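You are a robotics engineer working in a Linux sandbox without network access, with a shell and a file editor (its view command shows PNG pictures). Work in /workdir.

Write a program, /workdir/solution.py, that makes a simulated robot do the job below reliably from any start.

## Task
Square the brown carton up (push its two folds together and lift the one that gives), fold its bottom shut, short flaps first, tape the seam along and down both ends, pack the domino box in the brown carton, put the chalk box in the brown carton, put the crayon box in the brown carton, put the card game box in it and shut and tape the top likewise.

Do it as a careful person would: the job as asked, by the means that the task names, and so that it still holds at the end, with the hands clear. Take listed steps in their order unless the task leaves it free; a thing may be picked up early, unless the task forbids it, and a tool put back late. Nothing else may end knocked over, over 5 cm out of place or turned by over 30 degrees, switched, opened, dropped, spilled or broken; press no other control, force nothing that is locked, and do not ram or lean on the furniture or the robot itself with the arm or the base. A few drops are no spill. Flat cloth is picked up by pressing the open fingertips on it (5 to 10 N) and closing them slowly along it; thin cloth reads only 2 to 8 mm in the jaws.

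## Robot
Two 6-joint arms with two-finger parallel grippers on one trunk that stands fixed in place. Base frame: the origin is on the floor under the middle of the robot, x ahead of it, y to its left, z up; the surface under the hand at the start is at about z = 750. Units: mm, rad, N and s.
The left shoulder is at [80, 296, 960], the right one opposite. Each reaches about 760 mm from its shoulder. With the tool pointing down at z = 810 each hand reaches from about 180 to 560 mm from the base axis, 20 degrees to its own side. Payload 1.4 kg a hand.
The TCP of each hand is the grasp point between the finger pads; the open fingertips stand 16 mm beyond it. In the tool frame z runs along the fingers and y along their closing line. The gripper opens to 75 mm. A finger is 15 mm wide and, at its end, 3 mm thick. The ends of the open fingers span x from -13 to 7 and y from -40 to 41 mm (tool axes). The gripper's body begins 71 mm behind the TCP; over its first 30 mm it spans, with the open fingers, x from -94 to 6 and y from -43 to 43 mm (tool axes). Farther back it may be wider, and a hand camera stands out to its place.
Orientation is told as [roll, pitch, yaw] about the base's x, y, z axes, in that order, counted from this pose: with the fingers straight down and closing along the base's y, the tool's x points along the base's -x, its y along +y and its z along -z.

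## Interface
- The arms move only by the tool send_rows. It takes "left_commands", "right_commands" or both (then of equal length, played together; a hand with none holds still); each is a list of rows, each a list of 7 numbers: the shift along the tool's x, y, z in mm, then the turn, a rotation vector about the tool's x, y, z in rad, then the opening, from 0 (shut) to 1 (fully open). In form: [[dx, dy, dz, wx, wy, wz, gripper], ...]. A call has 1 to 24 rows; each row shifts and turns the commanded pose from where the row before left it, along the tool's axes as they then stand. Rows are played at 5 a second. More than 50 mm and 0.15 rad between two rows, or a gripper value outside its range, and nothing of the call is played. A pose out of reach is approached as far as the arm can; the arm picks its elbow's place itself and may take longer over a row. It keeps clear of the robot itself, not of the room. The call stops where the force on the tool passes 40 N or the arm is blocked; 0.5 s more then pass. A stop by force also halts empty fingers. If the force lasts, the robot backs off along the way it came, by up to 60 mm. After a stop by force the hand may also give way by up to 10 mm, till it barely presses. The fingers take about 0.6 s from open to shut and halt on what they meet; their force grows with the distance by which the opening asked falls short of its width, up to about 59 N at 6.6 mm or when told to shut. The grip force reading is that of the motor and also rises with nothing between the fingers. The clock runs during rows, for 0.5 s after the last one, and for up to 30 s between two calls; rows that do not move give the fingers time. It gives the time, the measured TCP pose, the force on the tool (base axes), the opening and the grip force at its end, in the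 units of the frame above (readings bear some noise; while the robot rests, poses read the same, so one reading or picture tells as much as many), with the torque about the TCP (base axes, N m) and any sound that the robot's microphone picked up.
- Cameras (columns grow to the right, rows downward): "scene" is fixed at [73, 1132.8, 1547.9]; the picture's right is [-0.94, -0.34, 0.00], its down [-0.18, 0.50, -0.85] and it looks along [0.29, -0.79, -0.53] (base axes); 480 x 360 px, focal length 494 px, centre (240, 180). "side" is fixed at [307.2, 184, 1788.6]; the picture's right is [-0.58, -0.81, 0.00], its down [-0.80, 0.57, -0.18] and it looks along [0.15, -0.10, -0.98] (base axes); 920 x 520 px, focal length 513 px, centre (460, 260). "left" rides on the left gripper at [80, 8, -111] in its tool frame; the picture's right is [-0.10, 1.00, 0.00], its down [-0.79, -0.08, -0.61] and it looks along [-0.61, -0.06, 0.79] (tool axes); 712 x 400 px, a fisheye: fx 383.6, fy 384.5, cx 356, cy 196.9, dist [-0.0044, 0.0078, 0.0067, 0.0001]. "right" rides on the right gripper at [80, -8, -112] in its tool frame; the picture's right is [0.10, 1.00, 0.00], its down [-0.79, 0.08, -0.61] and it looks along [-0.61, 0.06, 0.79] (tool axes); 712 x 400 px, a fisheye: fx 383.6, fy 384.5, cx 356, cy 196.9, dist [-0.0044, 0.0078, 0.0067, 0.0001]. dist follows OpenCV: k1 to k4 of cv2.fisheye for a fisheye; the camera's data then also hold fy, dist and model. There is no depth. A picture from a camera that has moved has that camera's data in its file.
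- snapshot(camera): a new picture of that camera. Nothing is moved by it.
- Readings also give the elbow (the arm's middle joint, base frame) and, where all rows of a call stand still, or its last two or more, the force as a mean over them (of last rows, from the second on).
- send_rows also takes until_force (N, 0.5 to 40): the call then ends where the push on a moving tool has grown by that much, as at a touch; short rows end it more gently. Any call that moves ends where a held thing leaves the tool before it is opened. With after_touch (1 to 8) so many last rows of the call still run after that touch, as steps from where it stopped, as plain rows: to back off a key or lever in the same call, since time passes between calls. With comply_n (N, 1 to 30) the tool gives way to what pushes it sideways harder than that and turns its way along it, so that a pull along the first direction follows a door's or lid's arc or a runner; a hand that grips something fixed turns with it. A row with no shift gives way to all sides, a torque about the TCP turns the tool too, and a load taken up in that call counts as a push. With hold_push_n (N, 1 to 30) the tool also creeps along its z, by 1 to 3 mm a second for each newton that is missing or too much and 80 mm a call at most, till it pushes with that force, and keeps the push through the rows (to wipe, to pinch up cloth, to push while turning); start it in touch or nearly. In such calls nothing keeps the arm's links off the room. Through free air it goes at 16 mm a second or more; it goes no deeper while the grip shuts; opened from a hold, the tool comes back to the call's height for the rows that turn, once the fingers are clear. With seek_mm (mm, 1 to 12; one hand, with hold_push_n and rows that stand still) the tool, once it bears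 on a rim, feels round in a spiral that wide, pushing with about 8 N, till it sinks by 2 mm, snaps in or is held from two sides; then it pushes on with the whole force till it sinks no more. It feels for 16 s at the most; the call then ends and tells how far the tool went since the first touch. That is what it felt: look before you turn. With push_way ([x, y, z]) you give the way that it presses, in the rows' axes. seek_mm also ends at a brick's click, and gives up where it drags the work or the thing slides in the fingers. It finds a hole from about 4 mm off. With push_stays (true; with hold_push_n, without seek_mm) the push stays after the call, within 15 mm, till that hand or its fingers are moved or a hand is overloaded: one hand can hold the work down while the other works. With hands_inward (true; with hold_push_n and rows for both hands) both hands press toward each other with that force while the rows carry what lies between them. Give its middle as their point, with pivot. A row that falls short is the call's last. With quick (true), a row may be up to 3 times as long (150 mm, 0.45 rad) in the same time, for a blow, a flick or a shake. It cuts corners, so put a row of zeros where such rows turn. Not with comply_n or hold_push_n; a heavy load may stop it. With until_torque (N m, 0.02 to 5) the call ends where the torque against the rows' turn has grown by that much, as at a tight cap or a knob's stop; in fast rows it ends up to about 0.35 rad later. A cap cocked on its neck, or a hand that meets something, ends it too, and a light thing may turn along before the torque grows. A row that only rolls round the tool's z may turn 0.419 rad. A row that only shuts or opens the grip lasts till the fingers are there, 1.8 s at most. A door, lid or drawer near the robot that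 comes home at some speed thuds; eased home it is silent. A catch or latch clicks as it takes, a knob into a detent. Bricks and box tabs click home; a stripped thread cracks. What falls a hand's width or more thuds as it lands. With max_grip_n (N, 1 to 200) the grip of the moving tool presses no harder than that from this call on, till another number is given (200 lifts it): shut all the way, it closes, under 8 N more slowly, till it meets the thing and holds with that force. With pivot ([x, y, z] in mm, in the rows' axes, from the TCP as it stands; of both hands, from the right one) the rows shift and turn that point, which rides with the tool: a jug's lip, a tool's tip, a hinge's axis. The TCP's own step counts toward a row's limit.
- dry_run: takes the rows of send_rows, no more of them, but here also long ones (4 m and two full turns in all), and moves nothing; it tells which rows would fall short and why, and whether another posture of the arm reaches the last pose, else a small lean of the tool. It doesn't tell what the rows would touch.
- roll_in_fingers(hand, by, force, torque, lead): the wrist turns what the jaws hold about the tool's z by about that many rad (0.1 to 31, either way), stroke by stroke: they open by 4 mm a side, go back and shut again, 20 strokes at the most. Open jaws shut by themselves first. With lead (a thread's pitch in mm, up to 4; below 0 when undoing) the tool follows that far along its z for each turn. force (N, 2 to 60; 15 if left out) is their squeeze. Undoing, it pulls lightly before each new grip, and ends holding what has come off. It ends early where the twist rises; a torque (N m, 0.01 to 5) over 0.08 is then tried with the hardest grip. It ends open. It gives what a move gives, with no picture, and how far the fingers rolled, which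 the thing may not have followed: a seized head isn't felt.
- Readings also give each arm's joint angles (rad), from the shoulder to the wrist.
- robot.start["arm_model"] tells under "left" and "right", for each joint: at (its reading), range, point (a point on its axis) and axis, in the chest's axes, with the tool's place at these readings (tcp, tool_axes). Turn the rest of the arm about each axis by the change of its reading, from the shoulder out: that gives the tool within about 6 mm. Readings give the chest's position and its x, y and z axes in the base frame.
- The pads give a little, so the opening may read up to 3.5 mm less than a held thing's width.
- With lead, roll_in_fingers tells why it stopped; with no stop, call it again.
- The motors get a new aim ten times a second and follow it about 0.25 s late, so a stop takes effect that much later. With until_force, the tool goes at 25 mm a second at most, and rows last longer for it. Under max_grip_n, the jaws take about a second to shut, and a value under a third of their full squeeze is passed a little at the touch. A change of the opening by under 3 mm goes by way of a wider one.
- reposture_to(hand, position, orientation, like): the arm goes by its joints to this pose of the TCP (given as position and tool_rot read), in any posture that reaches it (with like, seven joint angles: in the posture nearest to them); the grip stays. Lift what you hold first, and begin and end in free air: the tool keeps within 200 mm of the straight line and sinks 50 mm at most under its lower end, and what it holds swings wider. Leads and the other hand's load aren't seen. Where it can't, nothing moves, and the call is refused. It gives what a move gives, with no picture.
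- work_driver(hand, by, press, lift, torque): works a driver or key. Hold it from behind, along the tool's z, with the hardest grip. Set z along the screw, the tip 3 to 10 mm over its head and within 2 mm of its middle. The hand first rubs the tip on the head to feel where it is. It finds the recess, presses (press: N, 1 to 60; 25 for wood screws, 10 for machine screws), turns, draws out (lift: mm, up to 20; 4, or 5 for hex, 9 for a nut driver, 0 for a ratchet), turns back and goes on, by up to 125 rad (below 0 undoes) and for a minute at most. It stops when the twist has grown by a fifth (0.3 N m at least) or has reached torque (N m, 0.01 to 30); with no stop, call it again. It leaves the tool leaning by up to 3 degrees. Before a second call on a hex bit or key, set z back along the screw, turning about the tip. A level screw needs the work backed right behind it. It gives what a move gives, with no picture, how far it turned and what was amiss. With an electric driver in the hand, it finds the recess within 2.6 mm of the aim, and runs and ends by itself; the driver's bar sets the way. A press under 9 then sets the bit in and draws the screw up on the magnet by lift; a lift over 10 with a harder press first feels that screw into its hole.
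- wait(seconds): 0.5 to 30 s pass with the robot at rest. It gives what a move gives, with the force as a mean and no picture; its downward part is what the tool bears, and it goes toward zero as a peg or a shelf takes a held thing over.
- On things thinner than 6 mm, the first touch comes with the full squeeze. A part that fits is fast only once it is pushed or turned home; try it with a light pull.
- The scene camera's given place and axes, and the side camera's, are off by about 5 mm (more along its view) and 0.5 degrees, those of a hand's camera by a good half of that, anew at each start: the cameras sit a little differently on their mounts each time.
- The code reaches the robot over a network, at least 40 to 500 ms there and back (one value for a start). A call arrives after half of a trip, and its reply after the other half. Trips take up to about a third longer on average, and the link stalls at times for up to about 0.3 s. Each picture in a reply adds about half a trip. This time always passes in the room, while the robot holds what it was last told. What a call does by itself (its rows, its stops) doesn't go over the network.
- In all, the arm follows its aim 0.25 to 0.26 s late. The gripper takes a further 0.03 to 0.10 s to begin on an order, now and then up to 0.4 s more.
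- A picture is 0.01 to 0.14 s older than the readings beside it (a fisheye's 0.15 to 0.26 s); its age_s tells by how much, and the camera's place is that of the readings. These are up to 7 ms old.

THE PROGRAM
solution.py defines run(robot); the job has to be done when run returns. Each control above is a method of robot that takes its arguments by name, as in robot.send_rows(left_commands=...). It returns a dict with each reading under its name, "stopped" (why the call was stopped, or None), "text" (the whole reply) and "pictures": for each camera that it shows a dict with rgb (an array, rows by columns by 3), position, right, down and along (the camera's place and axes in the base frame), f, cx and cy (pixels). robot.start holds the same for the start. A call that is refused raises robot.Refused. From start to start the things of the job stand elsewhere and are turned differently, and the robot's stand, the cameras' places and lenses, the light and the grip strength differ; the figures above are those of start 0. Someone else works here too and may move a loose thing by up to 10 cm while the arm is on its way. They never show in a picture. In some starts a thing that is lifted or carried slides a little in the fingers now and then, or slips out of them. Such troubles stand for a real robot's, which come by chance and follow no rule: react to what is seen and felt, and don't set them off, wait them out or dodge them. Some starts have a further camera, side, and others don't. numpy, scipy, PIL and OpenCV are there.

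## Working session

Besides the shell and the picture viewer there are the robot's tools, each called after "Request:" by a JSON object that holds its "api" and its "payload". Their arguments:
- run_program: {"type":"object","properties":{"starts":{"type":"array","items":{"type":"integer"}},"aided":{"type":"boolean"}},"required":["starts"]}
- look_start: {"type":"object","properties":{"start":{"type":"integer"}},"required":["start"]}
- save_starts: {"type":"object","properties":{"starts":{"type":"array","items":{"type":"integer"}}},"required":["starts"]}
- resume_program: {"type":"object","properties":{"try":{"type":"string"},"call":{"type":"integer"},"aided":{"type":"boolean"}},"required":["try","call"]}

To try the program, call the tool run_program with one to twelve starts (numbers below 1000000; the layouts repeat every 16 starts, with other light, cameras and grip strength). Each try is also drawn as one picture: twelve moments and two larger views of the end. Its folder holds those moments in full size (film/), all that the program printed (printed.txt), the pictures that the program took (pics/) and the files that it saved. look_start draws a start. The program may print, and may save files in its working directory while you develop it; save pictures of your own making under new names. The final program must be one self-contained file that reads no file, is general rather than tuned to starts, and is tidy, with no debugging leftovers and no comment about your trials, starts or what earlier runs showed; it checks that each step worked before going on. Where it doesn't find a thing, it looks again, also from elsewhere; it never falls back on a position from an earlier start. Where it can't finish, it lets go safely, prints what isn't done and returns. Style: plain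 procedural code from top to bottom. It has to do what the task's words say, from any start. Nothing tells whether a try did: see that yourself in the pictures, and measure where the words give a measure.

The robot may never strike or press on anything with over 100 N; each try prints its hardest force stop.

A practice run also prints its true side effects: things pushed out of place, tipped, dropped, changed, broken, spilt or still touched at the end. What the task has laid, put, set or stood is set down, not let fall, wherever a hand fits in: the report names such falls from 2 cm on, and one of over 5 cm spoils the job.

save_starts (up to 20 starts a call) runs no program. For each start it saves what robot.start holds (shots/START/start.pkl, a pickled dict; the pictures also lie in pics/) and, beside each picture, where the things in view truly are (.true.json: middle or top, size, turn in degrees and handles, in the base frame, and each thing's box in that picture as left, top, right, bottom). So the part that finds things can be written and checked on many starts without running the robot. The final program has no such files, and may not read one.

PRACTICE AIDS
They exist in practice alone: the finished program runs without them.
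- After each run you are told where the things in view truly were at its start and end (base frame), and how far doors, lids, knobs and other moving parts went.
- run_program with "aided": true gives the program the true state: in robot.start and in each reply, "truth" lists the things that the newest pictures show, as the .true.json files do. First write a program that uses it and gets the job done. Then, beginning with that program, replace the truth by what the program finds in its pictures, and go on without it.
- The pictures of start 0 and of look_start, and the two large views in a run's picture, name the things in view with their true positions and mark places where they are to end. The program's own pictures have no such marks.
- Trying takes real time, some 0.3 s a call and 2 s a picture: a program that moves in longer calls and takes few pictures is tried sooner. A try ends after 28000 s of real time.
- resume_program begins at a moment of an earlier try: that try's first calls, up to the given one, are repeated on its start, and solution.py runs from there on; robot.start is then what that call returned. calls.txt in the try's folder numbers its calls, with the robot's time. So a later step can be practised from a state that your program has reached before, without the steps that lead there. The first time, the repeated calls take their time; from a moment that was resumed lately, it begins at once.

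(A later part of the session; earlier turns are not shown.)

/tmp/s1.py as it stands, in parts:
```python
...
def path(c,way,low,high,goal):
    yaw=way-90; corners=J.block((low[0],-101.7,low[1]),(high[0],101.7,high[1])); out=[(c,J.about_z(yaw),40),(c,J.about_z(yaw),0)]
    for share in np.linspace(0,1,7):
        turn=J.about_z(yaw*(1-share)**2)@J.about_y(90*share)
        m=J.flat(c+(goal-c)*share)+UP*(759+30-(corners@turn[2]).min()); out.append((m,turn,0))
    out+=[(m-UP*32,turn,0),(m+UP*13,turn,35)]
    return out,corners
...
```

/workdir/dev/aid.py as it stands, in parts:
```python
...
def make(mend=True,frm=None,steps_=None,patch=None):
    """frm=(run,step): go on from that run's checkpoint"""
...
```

```bash
cd /workdir; cat > solution.py <<'E'
import sys; sys.path.insert(0,'/workdir/dev')
import aid
run=aid.make(False)
E
cp -r src src_v7; cat src/a_motion.py
```

```text
"""Squares up a flat carton, tapes its bottom, packs four boxes in it and tapes its top.

Lengths are in mm, forces in N and angles in degrees, apart from joint angles (rad).
An aim is (position, axes, opening, force): a pose of a hand and the force it is to exert there.
"""
import re
from contextlib import suppress
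from functools import partial
from itertools import chain, product
from math import acos, asin, atan2, cos, degrees, hypot, pi, radians, sin

import cv2
import numpy as np
from scipy.linalg import block_diag
from scipy.spatial.transform import Rotation

ZERO = np.zeros(3)
UP = np.array([0., 0., 1.])
HANDS = ('left', 'right')
CAMERAS = HANDS + ('scene', 'side')
SIDE = {'left': 1, 'right': -1}

ARM_BASE = {'left': np.array([60., 300., 960.]), 'right': np.array([60., -300., 960.])}
JOINT_LOW = np.array([-2.58, -1.536, 0.35, -1.536, -1.536, -2.059])
JOINT_HIGH = np.array([2.58, 2.059, 3.054, 1.536, 1.536, 2.059])
JOINT_STIFFNESS = np.array([80., 80., 80., 10., 10., 10.])
STRAIGHT_ELBOW = atan2(60, 245)
GAUGED_JOINTS = np.array([0., 0.8, 1.1, 1.24, 0., 0.])
WRIST_TO_TCP = np.array([44., 0., 166.3])
HAND_OUTLINE = np.array([(x, y, z) for x in (-94, -44, 6) for y in (-43, 43) for z in (-71, -101)]
                        + [(x, y, z) for x, z in ((98, -105), (98, -135), (-94, -55), (-50, -30)) for y in (-14, 14)]
                        + [(40, 0, -117), (-80, 0, -170), (-10, 0, -170), (-44, 0, -235), (0, 40, 16), (0, -40, 16)], float)
BEAM = (np.array([40., 0., 0.]), 0., (240., 840.), 885.)
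NOTHING = (ZERO, 0., (1., 1.), 0.)

BOARD_TOP = 759.
BOARD_SIZE = (400., 880.)
LENGTH, WIDTH, HEIGHT, FLAP = 203.4, 143.4, 94., 70.
# The carton's postures; those in which it stands are told by the height of its middle.
LYING, ON_SIDE, BOTTOM_UP_Z, UPRIGHT_Z = 'lying', 'on its side', BOARD_TOP + 121, BOARD_TOP + 52.3
TAPING_HEADING = 153.
CREASE_TIME = 8.
CLAMP_FORCE = 6.
BOX_GRIP = 30.
BOXES = {'domino box': (115., 46., 36.), 'chalk box': (85., 45., 30.),
         'crayon box': (95., 50., 28.), 'card game box': (82., 54., 24.)}
# For each box: its place along the carton, and the hand's pitch as it grips.
PACKING = {'domino box': (58., 8), 'chalk box': (-58., 20), 'crayon box': (0., 20), 'card game box': (0., 0)}

GUN_HUB = np.array([-110., 57.5, 0.])
GUN_HANDLE = np.array([-195., 32., -3.])
GUN_OUTLINE = np.array([(x, y, z) for x, y in ((12, 0), (-12, 35), (-60, 80), (-110, 112), (-110, 0), (-290, 32))
                        for z in (-25, 25)], float)
GUN_LYING_Z = BOARD_TOP + 27

# Brightness, warmth (red against blue) and greenness of a colour.
CHANNELS = np.array([[1, 1, 1], [1, 0, -1], [-0.577, 1.154, -0.577]])
# Hue, its tolerance, and the least strength of a colour.
COLOURS = {'cardboard': (2, 20, 0.085), 'tape': (1, 10, 0.235), 'red': (-26, 13, 0.2), 'domino box': (-26, 14, 0.16),
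           'chalk box': (95, 30, 0.08), 'crayon box': (20, 11, 0.24), 'card game box': (185, 25, 0.1)}
# Things whose outline is found by their hue; of the others, edges of any kind are taken.
EDGE_HUES = {'mat': 180, **{colour: COLOURS[colour][0] for colour in ('red', *BOXES)}}
# How far a camera may be off: in its mount (place, turn) and its arm's joints, and from one picture to the next.
FIXED_FAULTS = np.array([3., 3., 5., 0.35, 0.35, 0.35, 0, 0, 0, 0, 0, 0])
HAND_FAULTS = np.array([2., 2., 3., 0.25, 0.25, 0.25, 0.35, 0.25, 0.5, 2.2, 1.6, 2.])
FIXED_JITTER, HAND_JITTER = np.repeat([1., 0.08], 3), np.repeat([2., 0.4], 3)
# Joint angles of the left arm from which its camera overlooks the board; the right arm takes the mirror image.
LOOKOUTS = np.array([(-0.3, 0., 1.6, 1.45, 0., 0.), (-0.15, -0.15, 1.95, 1.5, 0., 0.), (-0.2, 0.2, 1.6, 1.45, 0.35, -0.9),
                     (-0.35, 0.1, 1.6, 1.5, -0.3, 0.8), (-0.35, 0.5, 1.5, 1.3, 0., 0.), (0.1, 0., 1.5, 1.5, 0., 0.)])
NO_SHAPE = np.zeros((0, 4, 3))
LINK = 45 * np.vstack([np.eye(3), -np.eye(3), np.array(list(product((-0.6, 0.6), repeat=3)))])

arms = {}
world = {}


class Trouble(Exception):
    """A step could not be carried through."""


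class Stopped(Trouble):
    """A move could not be made to its end."""


# ---------------------------------------------------------------- geometry

def vec(*parts):
    return np.array(parts, float)


def unit(v):
    return v / np.linalg.norm(v)


def flat(v):
    return vec(v[0], v[1], 0)


def bearing(v):
    return degrees(atan2(v[1], v[0]))


def heading(angle):
    return vec(cos(radians(angle)), sin(radians(angle)), 0)


def wrapped(angle, period=360.):
    return (angle + period / 2) % period - period / 2


def about_x(angle):
    c, s = cos(radians(angle)), sin(radians(angle))
    return np.array([[1, 0, 0], [0, c, -s], [0, s, c]])


def about_y(angle):
    c, s = cos(radians(angle)), sin(radians(angle))
    return np.array([[c, 0, s], [0, 1, 0], [-s, 0, c]])


def about_z(angle):
    c, s = cos(radians(angle)), sin(radians(angle))
    return np.array([[c, -s, 0], [s, c, 0], [0, 0, 1]])


def about(axis, angle):
    return Rotation.from_rotvec(axis * radians(angle)).as_matrix()


def turn_between(a, b):
    return Rotation.from_matrix(a.T @ b).as_rotvec()


def blend(a, b, share):
    return a @ Rotation.from_rotvec(turn_between(a, b) * share).as_matrix()


def axes(z, x):
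    z = unit(z)
    x = unit(x - z * (x @ z))
    return np.column_stack([x, np.cross(z, x), z])


def block(low, high):
    return np.array([(x, y, z) for x in (low[0], high[0]) for y in (low[1], high[1]) for z in (low[2], high[2])], float)


def box_corners(name, centre, yaw):
    length, width, height = world['sizes'][name]
    return flat(centre) + block((-length / 2, -width / 2, BOARD_TOP), (length / 2, width / 2, BOARD_TOP + height)) @ about_z(yaw).T


def leaning(way, lean):
    """Tool axes that point down and by lean toward way, with the camera on the low side."""
    return axes(way * sin(radians(lean)) - UP * cos(radians(lean)), -way - UP * 0.5)


def fingertip(point, tool, opening=0., force=ZERO, edge=-3.):
    """The aim that puts the fingers' ends, at x = edge, on a point."""
    return point - tool @ vec(edge, 0, 16), tool, opening, force


def shifted(aim, shift):
    return aim[0] + shift, aim[1], aim[2], ZERO


def backed(aim, distance):
    return shifted(aim, -aim[1][:, 2] * distance)


# ---------------------------------------------------------------- arm model

def arm_chain(hand, joints):
    """Pose of the tool, and each joint's axis and a point on it."""
    j = np.degrees(joints)
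    turret = about_z(j[0])
    shoulder = ARM_BASE[hand] + turret[:, 0] * 20
    elbow = shoulder + (turret @ about_y(j[1]))[:, 2] * 264
    fore = elbow + turret @ about_y(j[1] + j[2]) @ vec(-60, 0, 245)
    pitched = turret @ about_y(j[1] + j[2] + j[3])
    wrist = fore + pitched[:, 2] * 74
    tool = pitched @ about_x(j[4]) @ about_z(j[5])
    hinges = [(UP, ARM_BASE[hand]), (turret[:, 1], shoulder), (turret[:, 1], elbow), (turret[:, 1], fore),
              (pitched[:, 0], wrist), (tool[:, 2], wrist)]
    return wrist + tool @ WRIST_TO_TCP, tool, hinges


def arm_joints(hand, position, tool):
    """Joint angles for a pose; for a pose that is too far off, the elbow is bent past straight."""
    wrist = position - tool @ WRIST_TO_TCP - ARM_BASE[hand]
    local = about_z(-bearing(wrist)) @ tool
    sway = -asin(min(1., max(-1., local[1, 2])))
    pitch = atan2(local[0, 2], local[2, 2])
    rest = (about_y(degrees(pitch)) @ about_x(degrees(sway))).T @ local
    out, high = hypot(wrist[0], wrist[1]) - 20 - 74 * sin(pitch), wrist[2] - 74 * cos(pitch)
    upper, fore = 264., hypot(245, 60)
    stretch = (out ** 2 + high ** 2 - upper ** 2 - fore ** 2) / (2 * upper * fore)
    bend = acos(min(1., max(-1., stretch))) - max(0., stretch - 1)
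    shoulder = atan2(out, high) - atan2(fore * sin(bend), upper + fore * cos(bend))
    elbow = bend + STRAIGHT_ELBOW
    return vec(radians(bearing(wrist)), shoulder, elbow, wrapped(pitch - shoulder - elbow, 2 * pi), sway, atan2(rest[1, 0], rest[0, 0]))


def margin(hand, aim):
    """How far, in rad, the joints keep from their limits at an aim; of the arm's spare length, 50 mm count as 1 rad."""
    joints = arm_joints(hand, aim[0], aim[1]) - np.radians(world['faults'][hand][6:])
    spare, bend = np.minimum(joints - JOINT_LOW, JOINT_HIGH - joints), joints[2] - STRAIGHT_ELBOW
    return min(*spare[[0, 1, 3, 4, 5]], JOINT_HIGH[2] - joints[2], 2.6 * bend, 1.3 * bend ** 2)


def within_reach(hand, aim, axis=None):
    """The aim, tilted outward about the fingers' ends by as little as the arm needs."""
    tip = aim[0] + aim[1][:, 2] * 16
    if axis is None:
        axis = np.cross(unit(flat(tip - ARM_BASE[hand])), UP)
    tried = []
    for tilt in range(0, 60, 3):
        tool = about(axis, tilt) @ aim[1]
        tried.append((tip - tool[:, 2] * 16, tool, aim[2], aim[3]))
        if margin(hand, tried[-1]) > 0.2:
            break
    return max(tried, key=partial(margin, hand))


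def arm_errors(hand):
    """By how much the joints truly stand beyond their readings, and the shift that hides this where the arm was gauged."""
    offsets = np.radians(world['faults'][hand][6:])
    return offsets, arm_chain(hand, GAUGED_JOINTS)[0] - arm_chain(hand, GAUGED_JOINTS + offsets)[0]


def sprung_pose(hand, aim):
    """The pose to command so that the soft joints reach the aim, give its force and carry the hand's load."""
    position, tool, _, force = aim
    load, torque = arms['load'][hand], ZERO
    if load is not None:
        weight, centre, contact = load
        torque = np.cross(tool @ centre, UP * weight) + np.cross(tool @ contact, force)
        force = force + UP * weight
    offsets, shift = arm_errors(hand)
    joints = arm_joints(hand, position - shift, tool)
    efforts = [axis @ (np.cross(position - point, force) + torque) / 1000 for axis, point in arm_chain(hand, joints)[2]]
    joints = joints + np.array(efforts) / JOINT_STIFFNESS - offsets
    joints += vec(0, -0.5, 1, -0.5, 0, 0) * max(0., JOINT_LOW[2] + 0.01 - joints[2])
    return arm_chain(hand, np.clip(joints, JOINT_LOW + 0.01, JOINT_HIGH - 0.01))[:2]


# ---------------------------------------------------------------- moving

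def read_pose(hand):
    reply = arms['reply']
    tool = Rotation.from_euler('xyz', reply[hand + '_tool_rot']).as_matrix() @ np.diag([-1., 1., -1.])
    return np.array(reply[hand + '_position'], float), tool


def pose(hand):
    offsets, shift = arm_errors(hand)
    position, tool, _ = arm_chain(hand, arm_joints(hand, *read_pose(hand)) + offsets)
    return position + shift, tool


def tip_position(hand):
    position, tool = pose(hand)
    return position + tool @ vec(-3, 0, 16)


def jaw_width(hand):
    return arms['reply'][hand + '_gripper_width']


def accept_pose(hand, opening):
    arms['sent'][hand] = read_pose(hand)
    arms['aim'][hand] = (*pose(hand), opening, ZERO)


def regain_pose(hand):
    """After a stop the commanded pose is known only roughly; set it anew, in free air."""
    if hand not in arms['astray']:
        return
    position, tool = sprung_pose(hand, arms['aim'][hand])
    angles = Rotation.from_matrix(tool @ np.diag([-1., 1., -1.])).as_euler('xyz')
    with suppress(arms['robot'].Refused):
        arms['reply'] = arms['robot'].reposture_to(hand=hand, position=position.tolist(), orientation=angles.tolist(),
                                                   like=list(arms['reply'][hand + '_joint angles']))
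        arms['sent'][hand] = position, tool
        arms['astray'].discard(hand)


def move(step=30., rest=0, turn=0.12, grip_force=None, **ways):
    """Lead the named hands together through their lists of aims, in rows of at most step mm."""
    rows = {hand: [arms['aim'][hand]] for hand in ways}
    for leg in range(max(len(way) for way in ways.values())):
        spans = {hand: (rows[hand][-1], way[min(leg, len(way) - 1)]) for hand, way in ways.items()}
        count = 1
        for hand, (a, b) in spans.items():
            start, end = sprung_pose(hand, a), sprung_pose(hand, b)
            count = max(count, int(np.linalg.norm(end[0] - start[0]) / step + 0.999),
                        int(np.linalg.norm(turn_between(start[1], end[1])) / turn + 0.999))
        for hand, (a, b) in spans.items():
            opening = a[2] if b[2] is None else b[2]
            rows[hand] += [(a[0] + (b[0] - a[0]) * k, blend(a[1], b[1], k), opening, a[3] + (b[3] - a[3]) * k)
                           for k in np.arange(1, count + 1) / count]
    for hand in ways:
        rows[hand] = rows[hand][1:] + [rows[hand][-1]] * rest
        if min(margin(hand, aim) for aim in rows[hand]) < -0.12:
            raise Stopped(f'the {hand} hand cannot reach')
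    for first in range(0, max(map(len, rows.values())), 24):
        if not play({hand: rows[hand][first:first + 24] for hand in ways}, grip_force):
            if max(np.linalg.norm(arms['aim'][hand][0] - rows[hand][-1][0]) for hand in ways) > 30:
                raise Stopped('an arm fell short')
            return


def move_both(stations, **pace):
    move(**{hand: [station[hand] for station in stations] for hand in HANDS}, **pace)


def rows_to_commands(hand, rows):
    """The robot's commands for rows of aims, and the poses that it is told by them."""
    commands, poses = [], []
    position, tool = arms['sent'][hand]
    for aim in rows:
        target = sprung_pose(hand, aim)
        shift, turn = tool.T @ (target[0] - position), turn_between(tool, target[1])
        shift *= min(1., 49.5 / (np.linalg.norm(shift) + 1e-9))
        turn *= min(1., 0.149 / (np.linalg.norm(turn) + 1e-9))
        position, tool = position + tool @ shift, tool @ Rotation.from_rotvec(turn).as_matrix()
        commands.append([*map(float, shift), *map(float, turn), float(aim[2])])
        poses.append((position, tool))
    return commands, poses


def play(rows, grip_force):
    """Send one call's rows of aims; gives whether all of them were reached."""
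    call, poses = {'max_grip_n': grip_force} if grip_force else {}, {}
    for hand in rows:
        call[hand + '_commands'], poses[hand] = rows_to_commands(hand, rows[hand])
    reply = arms['reply'] = arms['robot'].send_rows(**call)
    short = re.search(r'out of reach\D*(\d+)', reply['text'])
    last = int(short[1]) - 1 if short else -1
    for hand in rows:
        arms['aim'][hand], arms['sent'][hand] = rows[hand][last], poses[hand][last]
        if reply['stopped']:
            accept_pose(hand, rows[hand][last][2])
        for distance, angle in re.findall(hand + r' hand out of reach.*?short by ([\d.]+) mm and ([\d.]+)', reply['text']):
            (sent, sent_tool), (reached, tool) = arms['sent'][hand], read_pose(hand)
            arms['sent'][hand] = (sent + (reached - sent) * min(1., float(distance) / (np.linalg.norm(reached - sent) + 1e-6)),
                                  blend(sent_tool, tool, min(1., float(angle) / (np.linalg.norm(turn_between(sent_tool, tool)) + 1e-6))))
    if short or reply['stopped']:
        arms['astray'] = set(HANDS)
    if reply['stopped']:
        raise Stopped(reply['stopped'])
    return not short


def distance_to_block(points, centre, yaw, size, top):
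    """How far each point lies outside an upright block; below 0 it is inside."""
    local = (points - flat(centre)) @ about_z(yaw)
    beyond = np.stack([abs(local[..., 0]) - size[0] / 2, abs(local[..., 1]) - size[1] / 2, local[..., 2] - top], -1)
    return np.linalg.norm(np.maximum(beyond, 0), axis=-1) + np.minimum(beyond.max(axis=-1), 0)


def left_fence():
    """The room left of the board, where tall things stand."""
    if world['board'] is None:
        return NOTHING
    centre, yaw = world['board']
    return centre + about_z(yaw) @ vec(100, BOARD_SIZE[1] / 2 + 225, 0), yaw, (560., 400.), 990.


def hand_points(hand, position, tool):
    return position + np.vstack([HAND_OUTLINE, *arms['held'][hand]]) @ tool.T


def curve(controls, shares):
    a, b, c, d = controls
    return [a * (1 - k) ** 3 + 3 * b * k * (1 - k) ** 2 + 3 * c * k * k * (1 - k) + d * k ** 3 for k in shares]


def free_way(hand, goal, other_way):
    """Control points, in joint angles, of a way to an aim that bows up or aside as far as the obstacles need."""
    a, d = arm_joints(hand, *arms['aim'][hand][:2]), arm_joints(hand, *goal[:2])
    shares = np.linspace(0, 1, 16)
    other = HANDS[hand == 'left']
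    others = np.array([hand_points(other, *arm_chain(other, joints)[:2]) for joints in curve(other_way, shares)])

    def cost(controls):
        way = curve(controls, shares)
        points = np.array([hand_points(hand, *arm_chain(hand, joints)[:2]) for joints in way])
        rooms = [distance_to_block(points, *obstacle).min(axis=1) for obstacle in (BEAM, world['bulk'], left_fence())]
        rooms.append(points[..., 2].min(axis=1) - BOARD_TOP - 60)
        rooms.append(np.linalg.norm(points[:, :, None] - others[:, None], axis=3).min(axis=(1, 2)) - 40)
        return (np.maximum(0, 40 - np.array(rooms)) ** 2).sum() + 60 * np.linalg.norm(np.diff(way, axis=0), axis=1).sum()

    def options(joints, toward):
        plain = joints + (toward - joints) / 3
        bows = [vec(turn, -rise, -rise * bend, rise * (1 + bend) * keep, 0, 0) for turn in (0, 0.4, -0.4)
                for rise, bend, keep in ((0, 0, 0), (0.4, 0, 1), (0.3, 1, 0.5), (0.7, 0.3, 0.7))]
        return [plain] + [np.clip(joints + bow, JOINT_LOW + 0.05, JOINT_HIGH - 0.05) for bow in bows[1:]]

    controls = [a, options(a, d)[0], options(d, a)[0], d]
    for _ in range(2):
        controls = min(([a, b, controls[2], d] for b in options(a, d)), key=cost)
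        controls = min(([a, controls[1], c, d] for c in options(d, a)), key=cost)
    return controls


def swing(**goals):
    """Take the named hands to their aims by the joints, through free air."""
    ways = {}
    for hand in HANDS:
        goal = goals.get(hand, arms['aim'][hand])
        ways[hand] = np.linspace(arm_joints(hand, *arms['aim'][hand][:2]), arm_joints(hand, *goal[:2]), 4)
    fine = np.linspace(0, 1, 60)
    effort = 1e-6
    for hand, goal in goals.items():
        ways[hand] = free_way(hand, goal, ways[HANDS[hand == 'left']])
        poses = [arm_chain(hand, joints)[:2] for joints in curve(ways[hand], fine)]
        effort = np.maximum(effort, [max(np.linalg.norm(b[0] - a[0]) / 42, np.linalg.norm(turn_between(a[1], b[1])) / 0.135)
                                     for a, b in zip(poses, poses[1:])])
    done = np.concatenate([[0], np.cumsum(effort)])
    shares = np.interp(np.linspace(0, done[-1], int(done[-1]) + 2)[1:], done, fine)
    move(step=48, turn=0.147, **{hand: [(*arm_chain(hand, joints)[:2], goal[2], ZERO) for joints in curve(ways[hand], shares)]
                                 for hand, goal in goals.items()})
    for hand in goals:
        regain_pose(hand)


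def settle(hand, aim, slack=2.):
    """Work off the joints' friction until the hand stands at the aim; gives the offset that it took."""
    offset = arms['aim'][hand][0] - aim[0]
    for _ in range(3):
        error = aim[0] - pose(hand)[0]
        if np.linalg.norm(error) < slack or np.linalg.norm(offset + error) > 20 or margin(hand, shifted(aim, offset + error)) < -0.1:
            break
        offset = offset + error
        move(**{hand: [shifted(aim, offset)]})
    return offset


def set_jaws(hand, opening, force=None):
    position, tool, _, push = arms['aim'][hand]
    move(rest=1, grip_force=force, **{hand: [(position, tool, opening, push)]})


def dwell(seconds):
    arms['reply'] = arms['robot'].wait(seconds=seconds)


def watch_aim(hand, spot):
    """A raised pose, clear of the work, from which the hand's camera overlooks a spot."""
    joints = vec(radians(bearing(spot - ARM_BASE[hand])), -0.15, np.interp(world['bulk'][3], [870, 1000], [1.62, 1.4]), 1.47, 0, 0)
    return (*arm_chain(hand, joints)[:2], 1., ZERO)


def withdraw(*hands):
    swing(**{hand: watch_aim(hand, world['spot']) for hand in hands})


def make_way(hand, spot):
    """Turn the other arm aside if it stands where this one has to reach."""
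    other = HANDS[hand == 'left']
    line = np.linspace(ARM_BASE[hand], spot, 12)[:, :2]

    def room(aim):
        return np.linalg.norm(hand_points(other, *aim[:2])[:, None, :2] - line, axis=2).min()

    if room(arms['aim'][other]) < 130:
        aims = [watch_aim(other, ARM_BASE[other] + heading(SIDE[hand] * turn)) for turn in (40, 30, 20, 10, 0)]
        swing(**{other: next((aim for aim in aims if room(aim) > 140), aims[-1])})
```

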